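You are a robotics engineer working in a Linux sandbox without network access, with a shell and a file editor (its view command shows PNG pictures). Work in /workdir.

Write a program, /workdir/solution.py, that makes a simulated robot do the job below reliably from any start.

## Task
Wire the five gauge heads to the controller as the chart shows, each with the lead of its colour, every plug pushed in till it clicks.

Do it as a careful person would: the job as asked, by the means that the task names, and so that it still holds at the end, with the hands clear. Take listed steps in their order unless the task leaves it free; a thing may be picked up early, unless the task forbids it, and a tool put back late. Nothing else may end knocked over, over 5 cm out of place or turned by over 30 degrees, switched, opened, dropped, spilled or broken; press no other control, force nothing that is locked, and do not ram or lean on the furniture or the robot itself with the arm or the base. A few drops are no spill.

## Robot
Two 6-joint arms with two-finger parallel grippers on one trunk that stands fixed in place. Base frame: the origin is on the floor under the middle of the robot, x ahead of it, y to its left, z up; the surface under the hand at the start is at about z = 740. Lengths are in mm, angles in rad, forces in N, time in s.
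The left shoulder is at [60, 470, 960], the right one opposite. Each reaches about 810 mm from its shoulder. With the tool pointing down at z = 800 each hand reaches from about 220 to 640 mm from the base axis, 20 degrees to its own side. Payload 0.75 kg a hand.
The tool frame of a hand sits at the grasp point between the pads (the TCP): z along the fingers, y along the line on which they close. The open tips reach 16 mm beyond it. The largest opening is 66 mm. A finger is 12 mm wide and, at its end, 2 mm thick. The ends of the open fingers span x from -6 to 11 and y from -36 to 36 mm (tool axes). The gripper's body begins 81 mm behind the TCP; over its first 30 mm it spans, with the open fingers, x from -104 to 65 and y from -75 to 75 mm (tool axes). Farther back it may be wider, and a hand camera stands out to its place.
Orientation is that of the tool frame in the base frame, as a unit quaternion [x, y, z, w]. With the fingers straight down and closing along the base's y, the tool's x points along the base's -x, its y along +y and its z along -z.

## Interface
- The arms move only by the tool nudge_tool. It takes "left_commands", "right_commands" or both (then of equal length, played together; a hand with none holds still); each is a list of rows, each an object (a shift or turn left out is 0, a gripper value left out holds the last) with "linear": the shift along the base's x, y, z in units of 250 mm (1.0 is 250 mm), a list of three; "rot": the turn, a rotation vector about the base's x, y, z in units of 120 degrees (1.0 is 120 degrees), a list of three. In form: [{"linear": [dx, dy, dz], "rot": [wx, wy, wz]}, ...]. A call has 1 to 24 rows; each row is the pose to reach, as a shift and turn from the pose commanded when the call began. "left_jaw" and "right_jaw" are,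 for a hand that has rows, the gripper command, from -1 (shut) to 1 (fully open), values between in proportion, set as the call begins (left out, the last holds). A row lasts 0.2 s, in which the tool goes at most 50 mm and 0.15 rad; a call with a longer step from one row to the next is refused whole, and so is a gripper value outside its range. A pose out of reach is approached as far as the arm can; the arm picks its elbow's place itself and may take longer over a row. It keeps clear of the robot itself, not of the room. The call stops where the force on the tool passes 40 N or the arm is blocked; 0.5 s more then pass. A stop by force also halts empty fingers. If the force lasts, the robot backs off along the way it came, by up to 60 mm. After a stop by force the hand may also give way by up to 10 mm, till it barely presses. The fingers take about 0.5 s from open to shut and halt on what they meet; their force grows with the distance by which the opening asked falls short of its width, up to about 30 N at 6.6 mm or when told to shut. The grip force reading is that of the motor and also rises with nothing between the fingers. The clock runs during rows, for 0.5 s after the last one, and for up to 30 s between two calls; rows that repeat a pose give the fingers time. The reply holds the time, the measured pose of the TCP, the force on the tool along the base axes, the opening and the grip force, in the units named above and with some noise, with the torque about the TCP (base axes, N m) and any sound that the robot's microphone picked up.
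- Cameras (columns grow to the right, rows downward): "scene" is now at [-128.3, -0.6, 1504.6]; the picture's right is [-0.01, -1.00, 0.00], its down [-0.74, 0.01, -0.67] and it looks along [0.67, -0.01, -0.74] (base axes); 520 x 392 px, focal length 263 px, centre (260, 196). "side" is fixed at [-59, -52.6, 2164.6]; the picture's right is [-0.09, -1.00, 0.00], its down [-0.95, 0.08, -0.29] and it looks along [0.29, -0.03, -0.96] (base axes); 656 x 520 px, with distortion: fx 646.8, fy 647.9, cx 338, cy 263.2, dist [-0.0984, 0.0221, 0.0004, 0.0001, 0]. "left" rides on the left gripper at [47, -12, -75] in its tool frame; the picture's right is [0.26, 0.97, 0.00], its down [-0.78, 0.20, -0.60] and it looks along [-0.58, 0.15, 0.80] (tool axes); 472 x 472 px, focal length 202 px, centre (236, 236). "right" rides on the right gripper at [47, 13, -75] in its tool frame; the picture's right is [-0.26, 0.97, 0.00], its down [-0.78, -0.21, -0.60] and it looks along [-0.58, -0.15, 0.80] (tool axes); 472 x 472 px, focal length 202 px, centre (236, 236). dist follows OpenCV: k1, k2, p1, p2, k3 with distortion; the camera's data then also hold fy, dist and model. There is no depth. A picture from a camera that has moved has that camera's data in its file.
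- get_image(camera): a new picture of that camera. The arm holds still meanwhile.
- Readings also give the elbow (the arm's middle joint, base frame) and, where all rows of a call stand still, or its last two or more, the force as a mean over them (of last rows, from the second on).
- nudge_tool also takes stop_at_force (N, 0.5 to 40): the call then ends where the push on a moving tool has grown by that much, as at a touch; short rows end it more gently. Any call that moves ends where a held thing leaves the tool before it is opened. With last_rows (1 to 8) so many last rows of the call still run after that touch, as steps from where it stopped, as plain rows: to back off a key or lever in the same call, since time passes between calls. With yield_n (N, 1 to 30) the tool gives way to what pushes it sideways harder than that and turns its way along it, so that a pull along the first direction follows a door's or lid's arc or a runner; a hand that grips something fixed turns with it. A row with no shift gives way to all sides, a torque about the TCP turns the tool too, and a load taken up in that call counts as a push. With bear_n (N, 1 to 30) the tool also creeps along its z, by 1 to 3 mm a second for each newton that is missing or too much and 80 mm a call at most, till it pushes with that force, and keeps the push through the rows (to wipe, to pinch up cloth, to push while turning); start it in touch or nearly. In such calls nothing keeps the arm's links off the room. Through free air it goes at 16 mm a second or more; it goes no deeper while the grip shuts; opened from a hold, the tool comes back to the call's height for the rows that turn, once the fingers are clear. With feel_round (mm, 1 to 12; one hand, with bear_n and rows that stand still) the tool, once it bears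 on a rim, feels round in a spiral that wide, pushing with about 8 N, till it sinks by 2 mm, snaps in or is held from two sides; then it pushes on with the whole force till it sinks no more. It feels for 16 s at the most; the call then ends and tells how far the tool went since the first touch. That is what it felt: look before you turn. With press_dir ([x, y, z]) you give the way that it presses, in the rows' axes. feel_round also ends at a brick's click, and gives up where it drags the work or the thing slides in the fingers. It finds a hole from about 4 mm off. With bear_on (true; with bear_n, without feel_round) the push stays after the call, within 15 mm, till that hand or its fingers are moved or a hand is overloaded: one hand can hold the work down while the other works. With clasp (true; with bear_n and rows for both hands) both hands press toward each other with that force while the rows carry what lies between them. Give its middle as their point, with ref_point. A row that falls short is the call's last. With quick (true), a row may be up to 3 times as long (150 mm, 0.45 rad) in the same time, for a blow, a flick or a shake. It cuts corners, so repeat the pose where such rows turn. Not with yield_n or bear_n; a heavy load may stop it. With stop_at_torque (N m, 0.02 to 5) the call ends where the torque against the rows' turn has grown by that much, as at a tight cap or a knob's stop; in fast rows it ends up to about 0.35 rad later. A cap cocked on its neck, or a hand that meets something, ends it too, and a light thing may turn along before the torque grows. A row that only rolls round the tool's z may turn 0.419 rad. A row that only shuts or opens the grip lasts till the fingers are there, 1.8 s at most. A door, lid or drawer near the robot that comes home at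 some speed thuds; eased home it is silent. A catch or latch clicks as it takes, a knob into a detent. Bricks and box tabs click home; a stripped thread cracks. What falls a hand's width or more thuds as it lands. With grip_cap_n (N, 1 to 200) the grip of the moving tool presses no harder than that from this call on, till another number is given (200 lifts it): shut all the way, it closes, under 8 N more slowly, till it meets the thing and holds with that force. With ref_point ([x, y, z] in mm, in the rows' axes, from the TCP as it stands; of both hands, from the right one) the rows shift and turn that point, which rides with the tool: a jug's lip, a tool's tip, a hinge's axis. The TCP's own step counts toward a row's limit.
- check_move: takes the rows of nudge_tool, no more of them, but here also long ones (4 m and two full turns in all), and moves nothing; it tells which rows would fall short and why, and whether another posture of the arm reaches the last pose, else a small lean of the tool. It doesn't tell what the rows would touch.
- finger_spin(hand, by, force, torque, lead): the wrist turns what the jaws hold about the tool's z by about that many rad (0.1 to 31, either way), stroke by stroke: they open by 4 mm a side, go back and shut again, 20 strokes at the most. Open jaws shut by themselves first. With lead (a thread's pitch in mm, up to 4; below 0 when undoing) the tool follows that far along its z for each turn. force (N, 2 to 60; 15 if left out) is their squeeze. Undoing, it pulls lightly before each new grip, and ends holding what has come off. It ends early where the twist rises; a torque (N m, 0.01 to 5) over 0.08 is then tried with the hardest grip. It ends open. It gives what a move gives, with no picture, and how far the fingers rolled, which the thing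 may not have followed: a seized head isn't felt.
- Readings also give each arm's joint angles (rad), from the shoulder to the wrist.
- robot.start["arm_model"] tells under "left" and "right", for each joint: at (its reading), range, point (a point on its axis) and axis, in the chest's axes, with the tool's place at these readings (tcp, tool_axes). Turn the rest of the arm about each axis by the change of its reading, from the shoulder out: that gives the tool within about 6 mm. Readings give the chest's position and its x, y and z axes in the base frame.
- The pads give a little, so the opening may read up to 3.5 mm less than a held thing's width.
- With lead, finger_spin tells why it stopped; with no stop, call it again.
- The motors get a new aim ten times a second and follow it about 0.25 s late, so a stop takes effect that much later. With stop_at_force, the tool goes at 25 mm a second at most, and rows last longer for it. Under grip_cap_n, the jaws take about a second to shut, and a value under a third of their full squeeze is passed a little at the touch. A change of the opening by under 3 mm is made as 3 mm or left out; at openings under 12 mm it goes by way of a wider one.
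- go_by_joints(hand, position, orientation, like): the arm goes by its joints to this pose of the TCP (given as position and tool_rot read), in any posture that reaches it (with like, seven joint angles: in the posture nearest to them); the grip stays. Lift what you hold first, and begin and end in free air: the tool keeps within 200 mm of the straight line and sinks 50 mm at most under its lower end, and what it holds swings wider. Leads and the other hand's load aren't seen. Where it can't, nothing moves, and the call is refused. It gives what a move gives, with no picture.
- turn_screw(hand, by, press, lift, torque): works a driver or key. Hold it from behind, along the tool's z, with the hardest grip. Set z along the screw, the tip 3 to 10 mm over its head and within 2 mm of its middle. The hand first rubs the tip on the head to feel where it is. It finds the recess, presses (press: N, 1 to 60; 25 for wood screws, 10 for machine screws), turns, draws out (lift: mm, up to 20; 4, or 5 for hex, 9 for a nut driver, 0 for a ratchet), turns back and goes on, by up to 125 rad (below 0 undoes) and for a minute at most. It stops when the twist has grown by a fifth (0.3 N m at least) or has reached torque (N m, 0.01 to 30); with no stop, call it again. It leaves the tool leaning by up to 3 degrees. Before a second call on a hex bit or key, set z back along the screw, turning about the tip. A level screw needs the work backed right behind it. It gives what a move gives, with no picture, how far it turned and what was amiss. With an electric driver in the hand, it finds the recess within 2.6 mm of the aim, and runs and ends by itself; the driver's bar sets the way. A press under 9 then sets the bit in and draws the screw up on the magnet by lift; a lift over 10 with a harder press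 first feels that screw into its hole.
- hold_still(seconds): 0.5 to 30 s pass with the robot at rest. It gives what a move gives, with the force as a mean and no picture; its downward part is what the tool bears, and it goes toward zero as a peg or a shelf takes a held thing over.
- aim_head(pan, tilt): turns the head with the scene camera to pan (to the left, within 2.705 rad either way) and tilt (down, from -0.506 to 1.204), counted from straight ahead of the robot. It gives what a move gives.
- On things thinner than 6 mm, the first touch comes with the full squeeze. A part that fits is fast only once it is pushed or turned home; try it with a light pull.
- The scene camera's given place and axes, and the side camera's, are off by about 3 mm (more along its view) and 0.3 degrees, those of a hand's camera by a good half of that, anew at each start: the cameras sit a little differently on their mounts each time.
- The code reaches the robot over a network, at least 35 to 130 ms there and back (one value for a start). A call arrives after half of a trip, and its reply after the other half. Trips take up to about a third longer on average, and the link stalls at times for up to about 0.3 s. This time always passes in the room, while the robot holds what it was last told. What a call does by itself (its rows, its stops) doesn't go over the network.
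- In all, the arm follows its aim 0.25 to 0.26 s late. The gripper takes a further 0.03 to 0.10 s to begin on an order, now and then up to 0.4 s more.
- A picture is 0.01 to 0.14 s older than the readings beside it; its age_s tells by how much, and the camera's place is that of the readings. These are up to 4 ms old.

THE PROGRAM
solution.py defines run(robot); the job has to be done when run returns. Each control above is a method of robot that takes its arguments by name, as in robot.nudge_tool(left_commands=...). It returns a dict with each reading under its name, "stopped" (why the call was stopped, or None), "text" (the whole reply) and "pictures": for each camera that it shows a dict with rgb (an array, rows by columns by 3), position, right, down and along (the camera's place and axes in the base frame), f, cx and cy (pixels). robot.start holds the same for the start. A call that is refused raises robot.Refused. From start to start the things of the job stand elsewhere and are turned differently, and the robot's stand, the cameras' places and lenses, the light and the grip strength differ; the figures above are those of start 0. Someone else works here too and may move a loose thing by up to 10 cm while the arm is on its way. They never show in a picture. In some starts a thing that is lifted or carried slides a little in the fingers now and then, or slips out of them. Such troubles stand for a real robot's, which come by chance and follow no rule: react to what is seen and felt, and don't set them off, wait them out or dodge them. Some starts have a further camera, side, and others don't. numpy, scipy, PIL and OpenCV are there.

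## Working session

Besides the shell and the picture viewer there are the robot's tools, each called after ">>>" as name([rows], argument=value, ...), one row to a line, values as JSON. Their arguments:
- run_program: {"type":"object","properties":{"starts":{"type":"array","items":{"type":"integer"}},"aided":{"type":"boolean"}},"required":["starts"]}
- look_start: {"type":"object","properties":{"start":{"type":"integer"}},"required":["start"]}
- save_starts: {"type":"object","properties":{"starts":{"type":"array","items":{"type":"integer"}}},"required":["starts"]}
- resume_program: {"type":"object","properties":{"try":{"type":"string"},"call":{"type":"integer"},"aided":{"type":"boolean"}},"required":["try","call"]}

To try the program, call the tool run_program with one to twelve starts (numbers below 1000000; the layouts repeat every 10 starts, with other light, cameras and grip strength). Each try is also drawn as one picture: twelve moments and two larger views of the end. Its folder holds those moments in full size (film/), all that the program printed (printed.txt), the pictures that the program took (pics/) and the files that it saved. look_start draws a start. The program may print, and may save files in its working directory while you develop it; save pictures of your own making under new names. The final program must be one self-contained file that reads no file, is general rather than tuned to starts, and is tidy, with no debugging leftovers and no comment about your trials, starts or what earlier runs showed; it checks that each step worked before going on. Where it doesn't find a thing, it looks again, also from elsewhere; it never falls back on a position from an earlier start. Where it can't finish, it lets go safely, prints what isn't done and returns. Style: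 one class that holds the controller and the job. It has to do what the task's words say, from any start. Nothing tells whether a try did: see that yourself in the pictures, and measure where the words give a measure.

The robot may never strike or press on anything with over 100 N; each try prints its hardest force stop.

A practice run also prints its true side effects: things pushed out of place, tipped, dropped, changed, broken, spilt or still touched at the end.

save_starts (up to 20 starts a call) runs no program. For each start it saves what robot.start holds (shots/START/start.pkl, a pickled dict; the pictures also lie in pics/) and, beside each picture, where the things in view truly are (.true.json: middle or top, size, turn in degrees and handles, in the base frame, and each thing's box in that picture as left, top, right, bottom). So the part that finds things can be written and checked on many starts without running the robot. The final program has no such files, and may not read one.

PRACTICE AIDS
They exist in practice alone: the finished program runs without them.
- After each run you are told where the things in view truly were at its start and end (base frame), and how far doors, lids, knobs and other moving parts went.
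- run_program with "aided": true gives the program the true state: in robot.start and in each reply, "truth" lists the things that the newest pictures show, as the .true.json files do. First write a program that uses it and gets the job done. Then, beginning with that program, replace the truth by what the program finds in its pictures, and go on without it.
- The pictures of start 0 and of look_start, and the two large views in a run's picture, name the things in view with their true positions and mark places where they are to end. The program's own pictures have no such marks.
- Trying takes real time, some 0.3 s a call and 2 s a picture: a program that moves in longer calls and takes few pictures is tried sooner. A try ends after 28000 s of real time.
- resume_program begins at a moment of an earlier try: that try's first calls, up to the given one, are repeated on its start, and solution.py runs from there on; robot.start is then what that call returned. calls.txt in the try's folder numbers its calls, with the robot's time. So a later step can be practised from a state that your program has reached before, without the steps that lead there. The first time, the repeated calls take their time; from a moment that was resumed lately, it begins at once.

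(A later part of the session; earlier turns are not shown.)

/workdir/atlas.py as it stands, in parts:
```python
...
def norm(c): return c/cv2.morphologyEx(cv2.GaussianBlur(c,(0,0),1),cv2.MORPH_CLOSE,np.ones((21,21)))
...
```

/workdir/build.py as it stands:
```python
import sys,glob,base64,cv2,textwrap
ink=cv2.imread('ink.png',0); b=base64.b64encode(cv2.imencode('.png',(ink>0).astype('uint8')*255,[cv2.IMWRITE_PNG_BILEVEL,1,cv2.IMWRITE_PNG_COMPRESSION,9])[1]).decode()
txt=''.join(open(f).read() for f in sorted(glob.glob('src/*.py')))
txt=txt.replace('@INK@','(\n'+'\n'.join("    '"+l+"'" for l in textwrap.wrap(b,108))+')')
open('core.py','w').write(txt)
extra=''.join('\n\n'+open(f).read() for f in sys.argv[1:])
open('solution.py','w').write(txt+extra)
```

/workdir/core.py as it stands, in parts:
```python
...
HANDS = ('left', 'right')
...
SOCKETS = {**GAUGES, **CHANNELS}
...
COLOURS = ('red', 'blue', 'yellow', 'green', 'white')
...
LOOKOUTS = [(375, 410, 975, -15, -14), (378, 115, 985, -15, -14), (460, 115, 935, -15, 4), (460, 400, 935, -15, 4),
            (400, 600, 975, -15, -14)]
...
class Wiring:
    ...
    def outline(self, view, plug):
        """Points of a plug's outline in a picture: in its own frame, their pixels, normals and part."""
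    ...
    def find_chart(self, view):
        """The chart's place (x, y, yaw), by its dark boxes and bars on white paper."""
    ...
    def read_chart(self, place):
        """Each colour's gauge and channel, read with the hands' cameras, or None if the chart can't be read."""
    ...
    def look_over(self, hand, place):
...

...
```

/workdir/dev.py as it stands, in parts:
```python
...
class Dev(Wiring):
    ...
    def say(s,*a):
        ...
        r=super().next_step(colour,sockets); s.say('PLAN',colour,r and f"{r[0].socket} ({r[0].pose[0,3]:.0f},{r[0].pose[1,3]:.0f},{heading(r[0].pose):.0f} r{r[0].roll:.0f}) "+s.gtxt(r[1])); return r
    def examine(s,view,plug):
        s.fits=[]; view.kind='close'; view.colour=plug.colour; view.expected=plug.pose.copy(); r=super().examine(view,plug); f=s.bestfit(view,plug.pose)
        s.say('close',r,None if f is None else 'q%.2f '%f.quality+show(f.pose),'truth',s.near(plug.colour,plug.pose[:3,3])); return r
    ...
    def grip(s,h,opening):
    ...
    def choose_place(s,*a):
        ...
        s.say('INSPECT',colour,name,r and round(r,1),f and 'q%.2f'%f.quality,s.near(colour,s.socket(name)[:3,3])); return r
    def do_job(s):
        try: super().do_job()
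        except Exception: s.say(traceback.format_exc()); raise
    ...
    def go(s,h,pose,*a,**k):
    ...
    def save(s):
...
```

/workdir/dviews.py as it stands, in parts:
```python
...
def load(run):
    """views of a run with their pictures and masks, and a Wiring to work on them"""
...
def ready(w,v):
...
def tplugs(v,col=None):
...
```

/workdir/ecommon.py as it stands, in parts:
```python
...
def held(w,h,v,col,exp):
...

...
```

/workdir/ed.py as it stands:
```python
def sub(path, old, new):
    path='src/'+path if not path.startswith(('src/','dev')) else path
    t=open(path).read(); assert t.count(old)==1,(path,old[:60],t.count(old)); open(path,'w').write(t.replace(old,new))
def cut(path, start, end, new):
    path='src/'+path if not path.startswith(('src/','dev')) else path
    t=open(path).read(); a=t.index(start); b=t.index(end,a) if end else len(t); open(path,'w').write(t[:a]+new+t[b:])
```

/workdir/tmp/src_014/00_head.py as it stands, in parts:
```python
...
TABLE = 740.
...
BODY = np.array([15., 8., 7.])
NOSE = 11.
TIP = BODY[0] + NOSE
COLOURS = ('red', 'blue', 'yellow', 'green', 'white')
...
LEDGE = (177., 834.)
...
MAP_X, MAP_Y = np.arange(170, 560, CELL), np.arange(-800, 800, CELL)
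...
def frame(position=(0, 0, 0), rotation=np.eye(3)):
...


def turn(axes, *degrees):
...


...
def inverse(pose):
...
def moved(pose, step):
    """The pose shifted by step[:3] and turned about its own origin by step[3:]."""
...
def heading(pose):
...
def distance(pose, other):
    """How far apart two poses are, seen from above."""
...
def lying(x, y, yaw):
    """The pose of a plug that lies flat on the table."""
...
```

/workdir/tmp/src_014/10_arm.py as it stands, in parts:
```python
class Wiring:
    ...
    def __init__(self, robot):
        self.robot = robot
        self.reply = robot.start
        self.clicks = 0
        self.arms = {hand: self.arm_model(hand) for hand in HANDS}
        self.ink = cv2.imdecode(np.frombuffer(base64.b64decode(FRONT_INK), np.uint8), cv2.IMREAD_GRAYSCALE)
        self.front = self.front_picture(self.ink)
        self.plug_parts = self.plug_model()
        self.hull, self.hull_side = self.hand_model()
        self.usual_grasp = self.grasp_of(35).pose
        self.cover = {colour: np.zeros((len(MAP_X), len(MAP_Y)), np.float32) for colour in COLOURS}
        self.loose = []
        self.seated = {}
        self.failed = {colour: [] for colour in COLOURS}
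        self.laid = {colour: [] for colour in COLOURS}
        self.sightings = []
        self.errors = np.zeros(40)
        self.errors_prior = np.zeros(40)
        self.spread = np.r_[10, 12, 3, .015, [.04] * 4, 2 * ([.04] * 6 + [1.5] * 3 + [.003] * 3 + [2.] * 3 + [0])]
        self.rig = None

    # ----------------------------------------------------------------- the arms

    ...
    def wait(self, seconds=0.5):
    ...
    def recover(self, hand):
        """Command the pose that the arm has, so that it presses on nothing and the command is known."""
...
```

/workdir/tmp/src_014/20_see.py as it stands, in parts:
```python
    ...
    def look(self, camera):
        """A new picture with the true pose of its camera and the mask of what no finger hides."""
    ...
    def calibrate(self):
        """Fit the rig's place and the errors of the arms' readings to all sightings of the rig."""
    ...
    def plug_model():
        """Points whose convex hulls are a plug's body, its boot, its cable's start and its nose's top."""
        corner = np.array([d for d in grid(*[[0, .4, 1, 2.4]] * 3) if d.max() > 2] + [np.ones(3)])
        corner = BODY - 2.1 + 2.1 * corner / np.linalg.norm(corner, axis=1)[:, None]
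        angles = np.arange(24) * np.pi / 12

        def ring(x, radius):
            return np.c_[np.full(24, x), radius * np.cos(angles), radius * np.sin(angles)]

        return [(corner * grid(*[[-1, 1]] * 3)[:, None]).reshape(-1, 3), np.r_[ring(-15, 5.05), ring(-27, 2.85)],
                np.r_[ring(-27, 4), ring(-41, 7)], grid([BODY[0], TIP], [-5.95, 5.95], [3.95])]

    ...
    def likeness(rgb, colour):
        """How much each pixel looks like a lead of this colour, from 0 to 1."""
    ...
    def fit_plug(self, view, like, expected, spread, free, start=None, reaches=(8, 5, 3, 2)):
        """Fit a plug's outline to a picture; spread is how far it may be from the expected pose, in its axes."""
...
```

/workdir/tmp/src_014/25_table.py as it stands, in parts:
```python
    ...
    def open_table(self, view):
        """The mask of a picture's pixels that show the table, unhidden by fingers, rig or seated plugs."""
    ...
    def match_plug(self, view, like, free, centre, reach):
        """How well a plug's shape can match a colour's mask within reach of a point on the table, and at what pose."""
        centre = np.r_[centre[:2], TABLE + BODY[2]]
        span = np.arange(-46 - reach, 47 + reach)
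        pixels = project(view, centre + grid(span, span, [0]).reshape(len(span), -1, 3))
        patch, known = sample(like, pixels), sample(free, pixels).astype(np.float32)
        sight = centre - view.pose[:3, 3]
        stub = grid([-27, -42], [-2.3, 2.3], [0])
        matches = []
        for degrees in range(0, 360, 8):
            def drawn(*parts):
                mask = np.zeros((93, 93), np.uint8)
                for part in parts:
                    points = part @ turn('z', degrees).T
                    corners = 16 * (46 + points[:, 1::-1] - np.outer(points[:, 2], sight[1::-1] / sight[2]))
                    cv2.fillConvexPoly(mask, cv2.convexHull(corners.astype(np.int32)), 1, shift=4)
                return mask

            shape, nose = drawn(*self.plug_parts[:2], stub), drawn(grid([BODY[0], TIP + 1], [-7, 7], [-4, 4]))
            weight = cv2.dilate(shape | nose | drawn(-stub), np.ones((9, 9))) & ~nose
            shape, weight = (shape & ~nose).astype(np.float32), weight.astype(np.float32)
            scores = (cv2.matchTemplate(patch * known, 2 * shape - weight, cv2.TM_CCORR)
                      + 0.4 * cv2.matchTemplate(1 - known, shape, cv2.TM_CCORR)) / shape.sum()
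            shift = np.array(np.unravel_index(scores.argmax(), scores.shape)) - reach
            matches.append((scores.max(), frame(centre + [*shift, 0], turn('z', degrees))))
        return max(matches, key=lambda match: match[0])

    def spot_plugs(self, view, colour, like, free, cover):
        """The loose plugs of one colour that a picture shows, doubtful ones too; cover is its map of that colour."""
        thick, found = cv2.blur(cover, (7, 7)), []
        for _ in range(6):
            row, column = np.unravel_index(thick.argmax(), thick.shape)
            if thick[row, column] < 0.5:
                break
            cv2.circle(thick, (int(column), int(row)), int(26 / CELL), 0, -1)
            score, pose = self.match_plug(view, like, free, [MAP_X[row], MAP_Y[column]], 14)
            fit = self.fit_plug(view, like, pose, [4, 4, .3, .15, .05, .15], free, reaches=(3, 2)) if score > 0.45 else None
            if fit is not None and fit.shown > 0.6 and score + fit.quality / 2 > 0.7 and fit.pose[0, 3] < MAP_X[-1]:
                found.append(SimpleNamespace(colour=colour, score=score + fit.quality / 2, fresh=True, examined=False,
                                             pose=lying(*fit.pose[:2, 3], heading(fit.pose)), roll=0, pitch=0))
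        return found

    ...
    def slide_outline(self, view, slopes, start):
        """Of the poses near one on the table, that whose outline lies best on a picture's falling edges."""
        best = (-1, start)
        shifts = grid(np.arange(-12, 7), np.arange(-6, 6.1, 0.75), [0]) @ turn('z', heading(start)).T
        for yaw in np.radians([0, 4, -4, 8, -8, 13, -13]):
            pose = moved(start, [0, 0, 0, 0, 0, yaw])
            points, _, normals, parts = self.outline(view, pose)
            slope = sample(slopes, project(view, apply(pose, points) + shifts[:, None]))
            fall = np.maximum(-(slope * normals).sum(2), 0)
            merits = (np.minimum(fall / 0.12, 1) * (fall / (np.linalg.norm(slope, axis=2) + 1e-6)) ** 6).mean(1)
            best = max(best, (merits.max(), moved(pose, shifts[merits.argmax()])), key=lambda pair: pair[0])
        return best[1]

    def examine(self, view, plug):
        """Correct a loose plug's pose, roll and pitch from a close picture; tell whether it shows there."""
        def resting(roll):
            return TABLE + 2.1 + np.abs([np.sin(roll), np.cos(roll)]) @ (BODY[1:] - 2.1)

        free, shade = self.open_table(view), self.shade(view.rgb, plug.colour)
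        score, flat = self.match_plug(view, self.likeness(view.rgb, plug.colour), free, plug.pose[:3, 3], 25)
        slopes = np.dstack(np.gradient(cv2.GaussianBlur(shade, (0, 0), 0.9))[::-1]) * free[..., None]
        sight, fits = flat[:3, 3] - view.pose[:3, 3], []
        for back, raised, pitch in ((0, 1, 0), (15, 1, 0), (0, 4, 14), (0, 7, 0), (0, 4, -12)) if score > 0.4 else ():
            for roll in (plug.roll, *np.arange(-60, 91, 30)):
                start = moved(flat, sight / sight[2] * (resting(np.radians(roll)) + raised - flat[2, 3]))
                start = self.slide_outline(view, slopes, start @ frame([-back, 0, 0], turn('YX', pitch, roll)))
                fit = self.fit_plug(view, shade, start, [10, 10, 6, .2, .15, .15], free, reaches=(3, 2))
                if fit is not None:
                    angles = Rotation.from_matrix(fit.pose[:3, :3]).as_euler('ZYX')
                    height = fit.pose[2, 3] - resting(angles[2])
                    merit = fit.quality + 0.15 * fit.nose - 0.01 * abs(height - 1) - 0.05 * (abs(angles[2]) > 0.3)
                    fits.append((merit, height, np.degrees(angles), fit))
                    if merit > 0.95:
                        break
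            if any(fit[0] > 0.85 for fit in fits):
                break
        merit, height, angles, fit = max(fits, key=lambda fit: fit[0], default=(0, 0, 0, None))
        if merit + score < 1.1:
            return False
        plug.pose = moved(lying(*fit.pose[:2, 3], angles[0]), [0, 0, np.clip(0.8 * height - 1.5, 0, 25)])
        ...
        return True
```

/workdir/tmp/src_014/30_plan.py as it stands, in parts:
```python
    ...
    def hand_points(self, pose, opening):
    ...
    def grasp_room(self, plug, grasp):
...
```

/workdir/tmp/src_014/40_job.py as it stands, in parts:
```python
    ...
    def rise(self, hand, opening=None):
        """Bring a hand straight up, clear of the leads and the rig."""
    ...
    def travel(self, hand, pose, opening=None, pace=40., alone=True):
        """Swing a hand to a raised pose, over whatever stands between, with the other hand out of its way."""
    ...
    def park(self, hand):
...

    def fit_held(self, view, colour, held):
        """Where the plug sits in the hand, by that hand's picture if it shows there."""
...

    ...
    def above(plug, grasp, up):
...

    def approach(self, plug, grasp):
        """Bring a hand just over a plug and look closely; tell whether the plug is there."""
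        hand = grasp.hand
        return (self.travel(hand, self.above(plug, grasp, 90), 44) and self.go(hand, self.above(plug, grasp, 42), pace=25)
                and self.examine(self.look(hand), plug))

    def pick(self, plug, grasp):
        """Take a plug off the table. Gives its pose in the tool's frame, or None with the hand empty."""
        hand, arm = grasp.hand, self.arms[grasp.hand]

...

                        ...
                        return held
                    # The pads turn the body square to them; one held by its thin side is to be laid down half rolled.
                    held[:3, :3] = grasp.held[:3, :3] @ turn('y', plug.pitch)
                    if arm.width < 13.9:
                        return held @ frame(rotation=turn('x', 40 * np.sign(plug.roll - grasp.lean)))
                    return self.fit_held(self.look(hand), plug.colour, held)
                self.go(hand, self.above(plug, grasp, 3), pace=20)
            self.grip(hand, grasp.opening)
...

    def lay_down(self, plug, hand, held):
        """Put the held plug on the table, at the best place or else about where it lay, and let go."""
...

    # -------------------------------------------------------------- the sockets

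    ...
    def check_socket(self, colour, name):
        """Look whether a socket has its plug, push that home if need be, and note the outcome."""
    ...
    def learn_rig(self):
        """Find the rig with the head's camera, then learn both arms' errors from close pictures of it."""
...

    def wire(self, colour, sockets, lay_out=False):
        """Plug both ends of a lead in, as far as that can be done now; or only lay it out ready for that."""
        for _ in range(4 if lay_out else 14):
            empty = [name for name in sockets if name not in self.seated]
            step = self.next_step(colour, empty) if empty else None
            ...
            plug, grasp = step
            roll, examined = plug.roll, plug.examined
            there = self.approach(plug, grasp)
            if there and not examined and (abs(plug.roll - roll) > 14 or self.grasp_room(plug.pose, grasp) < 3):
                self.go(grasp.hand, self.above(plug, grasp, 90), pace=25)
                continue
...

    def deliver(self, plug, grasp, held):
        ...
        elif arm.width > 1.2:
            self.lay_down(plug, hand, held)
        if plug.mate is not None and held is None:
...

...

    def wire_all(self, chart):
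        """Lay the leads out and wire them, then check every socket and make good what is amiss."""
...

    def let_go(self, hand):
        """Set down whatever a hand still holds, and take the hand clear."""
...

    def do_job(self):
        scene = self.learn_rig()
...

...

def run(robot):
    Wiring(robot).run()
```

View /workdir/tmp/a.png

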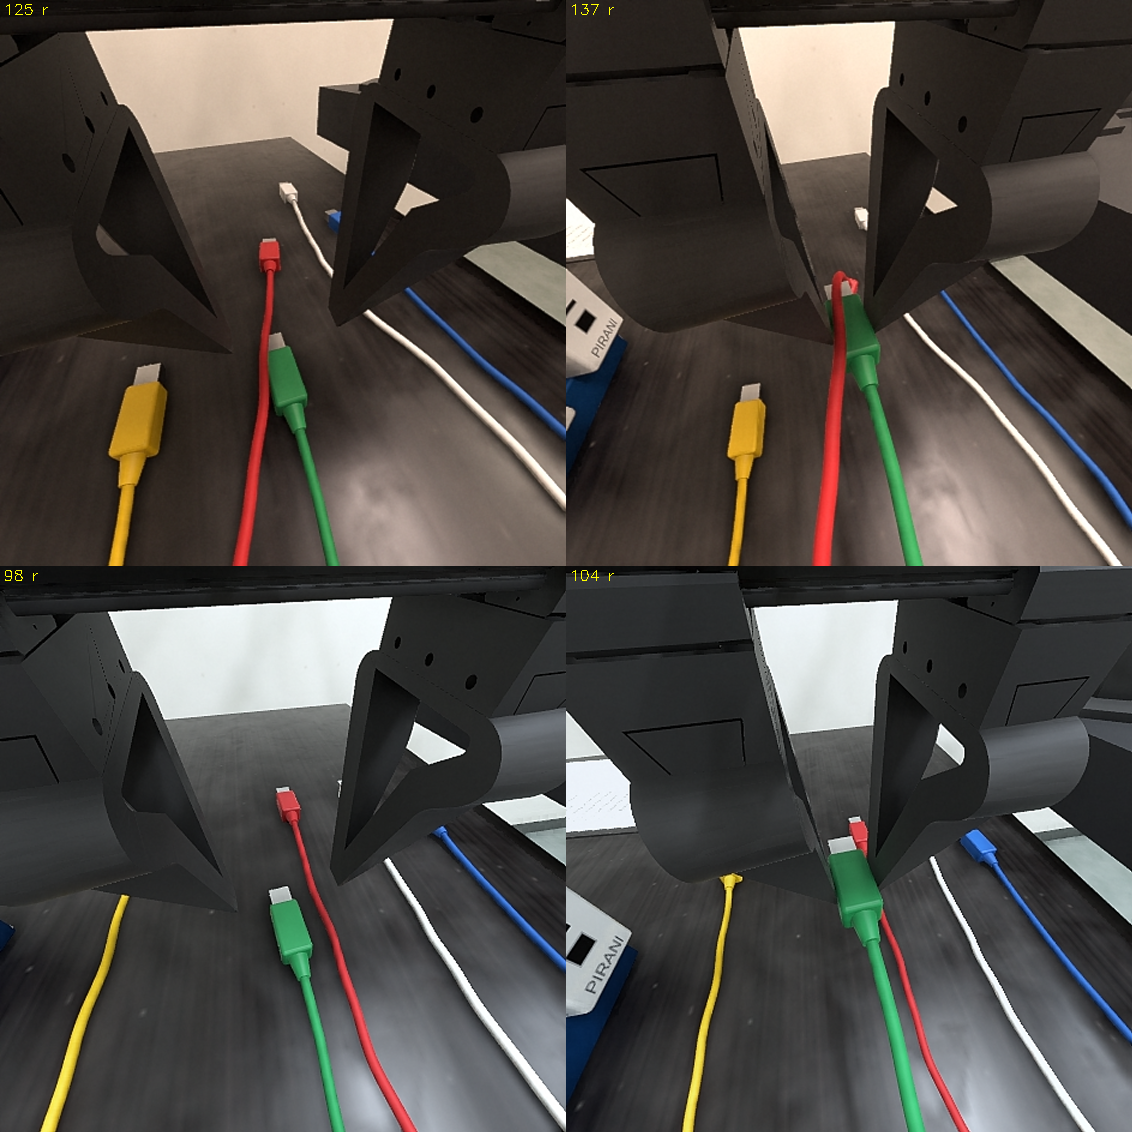

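```bash
cd /workdir; grep -h STOP runs/01[34]_*/log.txt | sed -E 's/^\[[^]]*\] //; s/\[array.*//' | cut -c1-70 | sed -E 's/[0-9]+/N/g' | sort | uniq -c; grep -h HEARD runs/01[34]_*/log.txt | sed -E 's/^\[[^]]*\] //' | sort | uniq -c
python - <<'E'
from ed import *
T='25_table.py'; J='40_job.py'
sub(T,'''        """How well a plug's shape can match a colour's mask within reach of a point on the table, and at what pose."""
        centre = np.r_[centre[:2], TABLE + BODY[2]]
''','''        """How well a level plug's shape can match a colour's mask within reach of a point, and at what pose."""
''')
sub(T,"self.match_plug(view, like, free, [MAP_X[row], MAP_Y[column]], 14)","self.match_plug(view, like, free, lying(MAP_X[row], MAP_Y[column], 0)[:3, 3], 14)")
sub(T,"""                                             pose=lying(*fit.pose[:2, 3], heading(fit.pose)), roll=0, pitch=0))
""","""                                             pose=lying(*fit.pose[:2, 3], heading(fit.pose)), roll=0, pitch=0,
                                             seen_from=view.pose[:3, 3]))
""")
cut(T,"    def examine(",None,'''    def fit_loose(self, view, plug, centre):
        """The best fit of a loose plug, however rolled, near a point in a close picture; None if it is not there."""
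        def above_level(roll):
            return (np.abs([np.sin(roll), np.cos(roll)]) - [0, 1]) @ (BODY[1:] - ROUNDING)

        free, shade = self.open_table(view), self.shade(view.rgb, plug.colour)
        score, flat = self.match_plug(view, self.likeness(view.rgb, plug.colour), free, centre, 25)
        slopes = np.dstack(np.gradient(cv2.GaussianBlur(shade, (0, 0), 0.9))[::-1]) * free[..., None]
        sight, fits = flat[:3, 3] - view.pose[:3, 3], []
        for back, raised, pitch in ((0, 1, 0), (15, 1, 0), (0, 4, 14), (0, 7, 0), (0, 4, -12)) if score > 0.4 else ():
            for roll in (plug.roll, *np.arange(-60, 91, 30)):
                start = moved(flat, sight / sight[2] * (above_level(np.radians(roll)) + raised))
                start = self.slide_outline(view, slopes, start @ frame([-back, 0, 0], turn('YX', pitch, roll)))
                fit = self.fit_plug(view, shade, start, [10, 10, 6, .2, .15, .15], free, reaches=(3, 2))
                if fit is not None:
                    fit.yaw, fit.pitch, fit.roll = Rotation.from_matrix(fit.pose[:3, :3]).as_euler('ZYX', degrees=True)
                    fit.level = fit.pose[2, 3] - above_level(np.radians(fit.roll))
                    fit.merit = (fit.quality + 0.15 * fit.nose - 0.01 * abs(fit.level - centre[2] - 1)
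                                 - 0.05 * (abs(fit.roll) > 17))
                    fits.append(fit)
                    if fit.merit > 0.95:
                        break
            if any(fit.merit > 0.85 for fit in fits):
                break
        return max((fit for fit in fits if fit.merit + score > 1.1), key=lambda fit: fit.merit, default=None)

    def examine(self, view, plug, lifts=(0,), least=0.):
        """Correct a loose plug's pose, roll and pitch from a close picture; tell whether it shows there.

        A plug may hang on another lead, so it is sought at each of these lifts along the line that it was seen on.
        """
        line = plug.seen_from - plug.pose[:3, 3]
        fits = [self.fit_loose(view, plug, plug.pose[:3, 3] + lift * line / line[2]) for lift in lifts]
        fit = max((fit for fit in fits if fit is not None and fit.merit > least), key=lambda fit: fit.merit, default=None)
        if fit is None:
            return False
        height = fit.level - TABLE - BODY[2]
        plug.pose = moved(lying(*fit.pose[:2, 3], fit.yaw), [0, 0, max(0, 0.8 * height - 1.5, height - 3.5)])
        plug.pitch, plug.roll, plug.examined = fit.pitch, (fit.roll + 90) % 180 - 90, True
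        return True
''')
sub('00_head.py',"NOSE = 11.\n","ROUNDING = 2.1\nNOSE = 11.\n")
sub('20_see.py',"corner = BODY - 2.1 + 2.1 * corner /","corner = BODY - ROUNDING + ROUNDING * corner /")
cut(J,"    def approach(","    def pick(",'''    def approach(self, plug, grasp):
        """Bring a hand just over a plug and look closely, or else from higher up; tell whether the plug is there."""
        hand, high = grasp.hand, self.above(plug, grasp, 90)
        if not (self.travel(hand, high, 44) and self.go(hand, self.above(plug, grasp, 42), pace=25)):
            return False
        return (self.examine(self.look(hand), plug)
                or self.go(hand, high, pace=25) and self.examine(self.look(hand), plug, range(0, 61, 12), 0.7))

''')
sub(J,"""                    # The pads turn the body square to them; one held by its thin side is to be laid down half rolled.
                    held[:3, :3] = grasp.held[:3, :3] @ turn('y', plug.pitch)
                    if arm.width < 13.9:
                        return held @ frame(rotation=turn('x', 40 * np.sign(plug.roll - grasp.lean)))
                    return self.fit_held(self.look(hand), plug.colour, held)
""","""                    # The pads turn the body square to them.
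                    held[:3, :3] = grasp.held[:3, :3] @ turn('y', plug.pitch)
                    return held if self.holds_on_edge(hand) else self.fit_held(self.look(hand), plug.colour, held)
""")
sub(J,"    def fit_held(",'''    def holds_on_edge(self, hand):
        """Whether the fingers are shut across the thin side of a plug's body."""
        return 11.5 < self.arms[hand].width < 13.9

    def fit_held(''')
cut(J,"    def lay_down(","    # -------------------------------------------------------------- the sockets",'''    def set_down(self, hand, pose, drop=0):
        """Bring a hand to this pose, or as near the table as it can come, or drop mm higher; tell whether it came."""
        pose = moved(pose, [0, 0, drop + max(1, TABLE + 2.5 - self.hand_points(pose, 28)[:, 2].min())])
        if not (self.travel(hand, moved(pose, [0, 0, 65]), pace=25) and self.go(hand, moved(pose, [0, 0, 12]), pace=20)):
            return False
        self.go(hand, pose, pace=6, within=2)
        return True

    def lay_down(self, plug, grasp, held):
        """Put the held plug on the table, at the best place or else about where it lay, and let go.

        One that is held on edge is rolled over far enough to fall flat, back the way it came if the arm can.
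        """
        hand = grasp.hand
        self.rise(hand)
        rolls = np.copysign(1, plug.roll - grasp.lean) * np.array([55, -55, 45, -45]) if self.holds_on_edge(hand) else ()
        for roll in (*rolls, 0):
            rolled = held @ frame(rotation=turn('x', roll))
            place = self.choose_place(plug, hand, self.arms[hand].joints, rolled)[1]
            if place is not None and self.set_down(hand, place @ inverse(rolled), 10 if roll else 0):
                break
        else:
            x, y = plug.pose[:2, 3]
            place = lying(np.clip(x, LEDGE[0] + 85, self.rig[0, 3] - 95), y, heading(plug.pose))
            if not self.set_down(hand, place @ inverse(held)):
                self.set_down(hand, self.above(plug, grasp, 0))
        self.grip(hand, 30)
        self.laid[plug.colour].append(place)
        plug.pose = place

''')
sub(J,"self.lay_down(plug, hand, held)","self.lay_down(plug, grasp, held)")
sub(J,"""            roll, examined = plug.roll, plug.examined
            there = self.approach(plug, grasp)
            if there and not examined and (abs(plug.roll - roll) > 14 or self.grasp_room(plug.pose, grasp) < 3):
""","""            roll, height, examined = plug.roll, plug.pose[2, 3], plug.examined
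            there = self.approach(plug, grasp)
            if there and not examined and (abs(plug.roll - roll) > 14 or plug.pose[2, 3] > height + 8
                                           or self.grasp_room(plug.pose, grasp) < 3):
""")
sub('dev.py',"def examine(s,view,plug):","def examine(s,view,plug,*a):")
sub('dev.py',"r=super().examine(view,plug);","r=super().examine(view,plug,*a);")
E
python build.py dev.py; cat t33.py
```

```text
     13 STOP stopped (left hand): the force on the tool passed its limit at N
     21 STOP stopped (right hand): the force on the tool passed its limit at N
      6 STOP stopped in row N (left hand): the force on the tool passed its li
      1 STOP stopped in row N (right hand): the force on the tool passed its 
      2 STOP stopped in row N (right hand): the held thing left the tool; the 
      1 HEARD pop
      1 HEARD pop, pop
      1 HEARD thud
import sys,time,copy
from dviews import *
Q=[]
for r in sys.argv[1:]:
    w,V=load(r.split('/')[-1])
    for v in V:
        if getattr(v,'kind','')=='close':
            ready(w,v); old=v.fit; p=SimpleNamespace(colour=v.colour,pose=v.expected.copy(),roll=0); t=time.time(); ok=w.examine(v,p); t=time.time()-t; f=v.fit
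            T=tplugs(v,v.colour)
            if not T: continue
            tr=min(T,key=lambda t:np.linalg.norm(t[1][:3,3]-p.pose[:3,3])); q0=0 if old is None else old.quality; q=0 if f is None else f.quality
            Q.append((q0,q,t))
            roll0=0 if old is None else (np.degrees(Rotation.from_matrix(old.pose[:3,:3]).as_euler('ZYX')[2])+90)%180-90
            if not ok or q<.8 or q<q0-.07 or (abs((p.roll-roll0+90)%180-90)>10 and q0>.8):
                print(r[-3:],v.n,v.colour,ok,'q %.2f -> %.2f'%(q0,q),'roll %.0f -> %.0f'%(roll0,getattr(p,'roll',0)),'err',apply(inverse(p.pose),tr[1][:3,3]).round(1),tr[2]['foot_top_z'],tr[2]['tilt'])
print(len(Q),np.mean(Q,0),(np.array(Q)<.8).sum(0))
```

```bash
cd /workdir; cat > t39.py <<'E'
import sys,time,copy
from dviews import *
Q=[]
for r in sys.argv[1:]:
    w,V=load(r); eye=None
    for v in V:
        if getattr(v,'kind','')=='survey': eye=v.pose[:3,3]
        if getattr(v,'kind','')=='close':
            ready(w,v); old=v.fit; p=SimpleNamespace(colour=v.colour,pose=v.expected.copy(),roll=0,seen_from=eye); t=time.time(); ok=w.examine(v,p); how='near'
            if not ok: ok=w.examine(v,p,range(0,61,12),.7); how='lifts'
            t=time.time()-t
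            T=tplugs(v,v.colour)
            if not T: continue
            tr=min(T,key=lambda t:np.linalg.norm(t[1][:3,3]-p.pose[:3,3]))
            d=0 if old is None else distance(old.pose,p.pose); Q.append((d,t))
            if not ok or how!='near' or d>1.5 or p.pose[2,3]>750:
                print(r[-3:],v.n,v.colour,ok,how,'d %.1f'%d,'roll %.0f'%p.roll,p.pose[:3,3].round(1),tr[1][:3,3].round(1),tr[2]['foot_top_z'],'%.1fs'%t)
print(len(Q),np.median(Q,0))
E
(python t39.py 014_start11{0,1,2,3,4,5} > tmp/a.txt 2>&1 &  python t39.py 014_start11{6,7,8,9} > tmp/b.txt 2>&1; wait); cat tmp/a.txt tmp/b.txt
```

```text
84 [0.         0.16049314]
117 238 yellow True lifts d 19.3 roll 14 [ 443.4 -211.7  782.2] [ 444.1 -215.6  788. ] [779.0, 797.0] 10.4s
117 250 yellow True lifts d 23.2 roll 14 [ 443.4 -212.1  782.4] [ 444.1 -215.6  788. ] [779.0, 797.0] 9.9s
117 265 yellow True lifts d 0.0 roll 16 [ 444.1 -215.2  781. ] [ 444.1 -215.6  788. ] [779.0, 797.0] 2.7s
117 277 yellow False lifts d 6.8 roll 0 [ 449.2 -232.5  747. ] [ 444.1 -215.6  788. ] [779.0, 797.0] 13.7s
117 292 yellow True lifts d 0.0 roll 13 [ 446.1 -218.4  781.8] [ 444.1 -215.6  788. ] [779.0, 797.0] 3.3s
117 304 yellow False lifts d 11.9 roll 0 [ 449.4 -232.   747. ] [ 444.1 -215.6  788. ] [779.0, 797.0] 13.0s
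117 319 yellow True lifts d 0.0 roll 8 [ 442.9 -210.9  784.6] [ 444.2 -216.5  790. ] [779.0, 800.0] 3.9s
Traceback (most recent call last):
  File "/workdir/t39.py", line 10, in <module>
    if not ok: ok=w.examine(v,p,range(0,61,12),.7); how='lifts'
                  ~~~~~~~~~^^^^^^^^^^^^^^^^^^^^^^^
  File "/workdir/core.py", line 961, in examine
    fits = [self.fit_loose(view, plug, plug.pose[:3, 3] + lift * line / line[2]) for lift in lifts]
            ~~~~~~~~~~~~~~^^^^^^^^^^^^^^^^^^^^^^^^^^^^^^^^^^^^^^^^^^^^^^^^^^^^^^
  File "/workdir/core.py", line 941, in fit_loose
    start = self.slide_outline(view, slopes, start @ frame([-back, 0, 0], turn('YX', pitch, roll)))
  File "/workdir/core.py", line 923, in slide_outline
    slope = sample(slopes, project(view, apply(pose, points) + shifts[:, None]))
  File "/workdir/core.py", line 199, in sample
    return cv2.remap(image, pixels.astype(np.float32), None, cv2.INTER_LINEAR)
           ~~~~~~~~~^^^^^^^^^^^^^^^^^^^^^^^^^^^^^^^^^^^^^^^^^^^^^^^^^^^^^^^^^^
cv2.error: OpenCV(4.12.0) /io/opencv/modules/imgproc/src/imgwarp.cpp:1703: error: (-215:Assertion failed) !_map1.empty() in function 'remap'
```

```bash
cd /workdir; python - <<'E'
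from ed import *
sub('25_table.py',"""            points, _, normals, parts = self.outline(view, pose)
            slope =""","""            points, _, normals, _ = self.outline(view, pose)
            if len(points) < 8:
                break
            slope =""")
E
python build.py dev.py; python t39.py 014_start11{7,8,9} | tail -n +8; sed -n '/def outline/,/return \[np.concat/p' core.py | head -5
```

```text
117 334 yellow True lifts d 0.0 roll 9 [ 442.8 -209.8  784.6] [ 444.2 -216.5  790. ] [779.0, 800.0] 3.8s
117 349 yellow True lifts d 0.0 roll 9 [ 443.3 -212.1  784.3] [ 444.2 -216.5  790. ] [779.0, 800.0] 3.6s
117 364 yellow True lifts d 0.0 roll 9 [ 443.  -210.2  785.1] [ 444.2 -216.5  790. ] [779.0, 800.0] 3.8s
117 379 yellow True lifts d 0.0 roll 9 [ 443.4 -212.   784.2] [ 444.2 -216.5  790. ] [779.0, 800.0] 3.4s
117 394 yellow True lifts d 0.0 roll 8 [ 442.8 -209.5  785.2] [ 444.2 -216.5  790. ] [779.0, 800.0] 3.0s
117 409 yellow True lifts d 0.0 roll 9 [ 442.7 -210.2  784.4] [ 444.2 -216.5  790. ] [779.0, 800.0] 2.5s
117 424 yellow True lifts d 0.0 roll 8 [ 438.5 -191.9  794.7] [ 444.2 -216.5  790. ] [779.0, 800.0] 3.1s
58 [0.         0.16321039]
    def outline(self, view, plug):
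        """Points of a plug's outline in a picture: in its own frame, their pixels, normals and part."""
        hulls = []
        for part in self.plug_parts:
            pixels = project(view, apply(plug, part))
```

```bash
cd /workdir; python - <<'E'
from ed import *
J='40_job.py'
cut(J,"    def wire_all(","    def let_go(",'''    def wire_all(self):
        """Lay the leads out and wire them, then check every socket and make good what is amiss."""
        for hand in HANDS:
            for place in LOOKOUTS[1:] + LOOKOUTS[:1]:
                self.look_over(hand, place)
        for colour in sorted(COLOURS, key=self.urgency):
            self.wire(colour, lay_out=True)
        colours = {name: colour for colour, names in self.chart.items() for name in names}
        for _ in range(3):
            waiting = list(COLOURS)
            while waiting:
                colour = max(waiting, key=self.urgency)
                waiting.remove(colour)
                self.wire(colour)
            for name in sorted(SOCKETS, key=SOCKETS.get):
                self.check_socket(colours[name], name)
            if len(self.seated) == len(SOCKETS):
                break

''')
sub(J,"def wire(self, colour, sockets, lay_out=False):","def wire(self, colour, lay_out=False):")
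sub(J,"empty = [name for name in sockets if name not in self.seated]","empty = [name for name in self.chart[colour] if name not in self.seated]")
cut(J,"    def do_job(","\n\ndef run(robot)",'''    def get_ready(self):
        """Find the rig and read the chart; tell whether both worked."""
        scene = self.learn_rig()
        if scene is None:
            print('The gauge heads and their controller were not found.')
            return False
        place = self.find_chart(scene)
        self.chart = self.read_chart(self.rig[:2, 3] + [220, 0] if place is None else place)
        if self.chart is None:
            print('The chart could not be read.')
        return self.chart is not None

    def run(self):
        """Do the job, taking it up again after a fault, and say how it stands."""
        for _ in range(3):
            try:
                if self.chart or self.get_ready():
                    self.wire_all()
                    break
            except Exception as error:
                print(f'The work was interrupted: {error!r}')
            finally:
                for hand in HANDS if self.rig is not None else ():
                    self.let_go(hand)
        missing = [name for name in SOCKETS if name not in self.seated]
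        print(f'Not done: no plug is home in {", ".join(missing)}.' if missing else 'All ten plugs are home.')
''')
sub('10_arm.py',"        self.rig = None\n","        self.rig = None\n        self.chart = None\n")
sub('dev.py',"""    def do_job(s):
        try: super().do_job()""","""    def get_ready(s):
        try: return super().get_ready()
        except Exception: s.say(traceback.format_exc()); raise
    def wire_all(s):
        try: super().wire_all()""")
E
python build.py dev.py; sed -n '222,232p' runs/014_start117/calls.txt | cut -c1-160; grep -n "SEATED" runs/014_start117/log.txt;  grep -n "SEATED" runs/014_start118/log.txt; sed -n '392,404p' runs/014_start118/calls.txt | cut -c1-160; awk 'length>120' core.py | wc -l
```

```text
222 303.0 s go_by_joints
223 303.8 s go_by_joints
224 304.7 s go_by_joints
225 305.7 s nudge_tool
226 307.4 s nudge_tool
227 307.5 s get_image
228 309.8 s nudge_tool
229 310.6 s nudge_tool
230 311.7 s hold_still
231 311.9 s get_image
232 315.2 s nudge_tool
64:[107 t155 r227] SEATED 0
89:[138 t202 r299] SEATED 0
119:[226 t307 r521] SEATED 2 CH5 D
258:[425 t622 r897] SEATED 2 CH5 D
292:[524 t736 r1124] SEATED 4 CH5 D A CH2
322:[612 t843 r1323] SEATED 6 CH5 D A CH2 E CH3
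353:[705 t952 r1535] SEATED 8 CH5 D A CH2 E CH3 CH4 B
429:[892 t1180 r2026] SEATED 10 E D CH5 CH4 CH3 CH2 B A C CH1
52:[116 t155 r221] SEATED 0
91:[181 t248 r375] SEATED 0
111:[205 t283 r431] SEATED 0
133:[234 t324 r499] SEATED 0
164:[324 t420 r660] SEATED 2 CH1 C
223:[464 t585 r947] SEATED 4 CH1 C CH5 D
261:[568 t696 r1152] SEATED 6 CH1 C CH5 D A CH2
292:[661 t800 r1352] SEATED 8 CH1 C CH5 D A CH2 B CH4
325:[751 t904 r1538] SEATED 10 CH1 C CH5 D A CH2 B CH4 E CH3
392 500.4 s go_by_joints
393 501.2 s go_by_joints
394 501.9 s go_by_joints
395 502.7 s go_by_joints
396 504.7 s nudge_tool
397 506.2 s nudge_tool
398 509.2 s nudge_tool
399 510.3 s hold_still
400 510.3 s get_image
401 511.8 s nudge_tool
402 512.8 s hold_still
403 512.8 s get_image
404 518.6 s nudge_tool
23
```

```bash
cd /workdir; cat > e10.py <<'E'
CASES={307:('014_start117',{'CH5':'green','D':'green'},['yellow']),506:('014_start118',{'CH1':'yellow','C':'yellow','CH5':'green'},['green'])}
def run(robot):
    name,seated,cols=CASES[int(robot.start['clock'])]
    D=pickle.load(open(f'/workdir/runs/{name}/dump.pkl','rb'))
    fake=SimpleNamespace(start=pickle.load(open('/workdir/shots/0/start.pkl','rb')))
    w=Dev(fake); w.trace=[]; w.robot=robot; w.reply=robot.start
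    w.arms=D['arms']; w.errors=D['errors']; w.errors_prior[:4]=w.errors[:4]; w.sightings=D['sightings']; w.calibrate(); w.seated=seated
    w.chart={'red': ('A', 'CH2'), 'blue': ('B', 'CH4'), 'yellow': ('C', 'CH1'), 'green': ('D', 'CH5'), 'white': ('E', 'CH3')}
    w.wait()
    try:
        for h in HANDS: w.recover(h); w.park(h)
        for h in HANDS:
            for p in LOOKOUTS[1::-1]: w.look_over(h,p)
        for c in cols: w.wire(c)
        for h in HANDS: w.let_go(h)
    except Exception: w.say(traceback.format_exc()); print('ERR')
    w.say('END',w.seated); print(w.seated); w.save()
E
python build.py dev.py e10.py
```

```text
(no output)
```

>>> resume_program(try="014_start117", call=226, aided=true)

```text
start 117: the program ran to its end; ended at 481 s after 131 calls; force stops 0; side effects: none; picture: runs/015_start117/film.png
truly, at the start (base frame, mm): red gauge lead middle [342.0, -139.0, 743.0]; red gauge plug middle [308.0, 135.0, 748.0], turned 14.0 degrees; red gauge plug middle [359.0, -416.0, 747.0], turned -176.0 degrees; blue gauge lead middle [297.0, 30.0, 744.0]; blue gauge plug middle [361.0, 298.0, 747.0], turned -10.0 degrees; blue gauge plug middle [253.0, -240.0, 747.0], turned -178.0 degrees; yellow gauge lead middle [469.0, -127.0, 743.0]; yellow gauge plug middle [393.0, 139.0, 747.0], turned 18.0 degrees; yellow gauge plug middle [530.0, -396.0, 747.0], turned -169.0 degrees; green gauge lead middle [425.0, -14.0, 743.0]; green gauge plug middle [442.0, 261.0, 747.0], turned 1.0 degrees; green gauge plug middle [405.0, -289.0, 747.0], turned 176.0 degrees; white gauge lead middle [279.0, -16.0, 743.0]; white gauge plug middle [272.0, 254.0, 747.0], turned -8.0 degrees; white gauge plug middle [320.0, -283.0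, 747.0], turned 178.0 degrees
truly, at the end (base frame, mm): red gauge lead middle [333.0, -140.0, 743.0]; red gauge plug middle [292.0, 133.0, 748.0], turned 8.0 degrees; red gauge plug middle [359.0, -416.0, 747.0], turned -176.0 degrees; blue gauge lead middle [293.0, 31.0, 744.0]; blue gauge plug middle [361.0, 298.0, 747.0], turned -10.0 degrees; blue gauge plug middle [253.0, -240.0, 747.0], turned -178.0 degrees; yellow gauge lead middle [376.0, 61.0, 771.0]; yellow gauge plug middle [503.0, 60.0, 795.0], turned -90.0 degrees; yellow gauge plug middle [502.0, -26.0, 795.0], turned -90.0 degrees; green gauge lead middle [382.0, -297.0, 767.0]; green gauge plug middle [502.0, -194.0, 795.0], turned -90.0 degrees; green gauge plug middle [502.0, -280.0, 795.0], turned -90.0 degrees; white gauge lead middle [279.0, -16.0, 743.0]; white gauge plug middle [272.0, 254.0, 747.0], turned -8.0 degrees; white gauge plug middle [315.0, -283.0, 747.0], turned 174.0 degrees; box file middle [756.0, 520.0, 920.0], turned -90.0 degrees
{'CH5': 'green', 'D': 'green', 'CH1': 'yellow', 'C': 'yellow'}
```

>>> resume_program(try="014_start118", call=397, aided=true)

```text
start 118: the program ran to its end; ended at 607 s after 82 calls; force stops 0; side effects: none; picture: runs/016_start118/film.png
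truly, at the start (base frame, mm): red gauge lead middle [415.0, -61.0, 748.0]; red gauge plug middle [470.0, 206.0, 747.0], turned -1.0 degrees; red gauge plug middle [336.0, -326.0, 749.0], turned 166.0 degrees; blue gauge lead middle [264.0, -78.0, 744.0]; blue gauge plug middle [306.0, 194.0, 747.0], turned -6.0 degrees; blue gauge plug middle [254.0, -351.0, 747.0], turned -175.0 degrees; yellow gauge lead middle [424.0, 50.0, 743.0]; yellow gauge plug middle [420.0, 325.0, 747.0], turned 0.0 degrees; yellow gauge plug middle [426.0, -224.0, 747.0], turned 174.0 degrees; green gauge lead middle [356.0, 55.0, 743.0]; green gauge plug middle [354.0, 332.0, 747.0], turned 0.0 degrees; green gauge plug middle [356.0, -222.0, 747.0], turned 179.0 degrees; white gauge lead middle [270.0, -54.0, 743.0]; white gauge plug middle [267.0, 218.0, 747.0], turned -5.0 degrees; white gauge plug middle [291.0, -325.0, 747.0], turned 175.0 degrees; wiring chart middle [744.0, 26.0, 873.0], turned -86.0 degrees
truly, at the end (base frame, mm): red gauge lead middle [329.0, -190.0, 744.0]; red gauge plug middle [317.0, 81.0, 747.0], turned -8.0 degrees; red gauge plug middle [419.0, -446.0, 747.0], turned -151.0 degrees; blue gauge lead middle [266.0, -78.0, 744.0]; blue gauge plug middle [305.0, 194.0, 747.0], turned -7.0 degrees; blue gauge plug middle [254.0, -353.0, 747.0], turned -174.0 degrees; yellow gauge lead middle [370.0, 93.0, 764.0]; yellow gauge plug middle [502.0, 110.0, 795.0], turned -90.0 degrees; yellow gauge plug middle [502.0, 24.0, 794.0], turned -91.0 degrees; green gauge lead middle [370.0, -224.0, 770.0]; green gauge plug middle [502.0, -144.0, 795.0], turned -91.0 degrees; green gauge plug middle [502.0, -230.0, 795.0], turned -90.0 degrees; white gauge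 lead middle [275.0, -171.0, 743.0]; white gauge plug middle [263.0, 105.0, 747.0], turned 3.0 degrees; white gauge plug middle [281.0, -447.0, 747.0], turned 176.0 degrees; box file middle [756.0, 570.0, 920.0], turned -90.0 degrees
{'CH1': 'yellow', 'C': 'yellow', 'CH5': 'green', 'D': 'green'}
```

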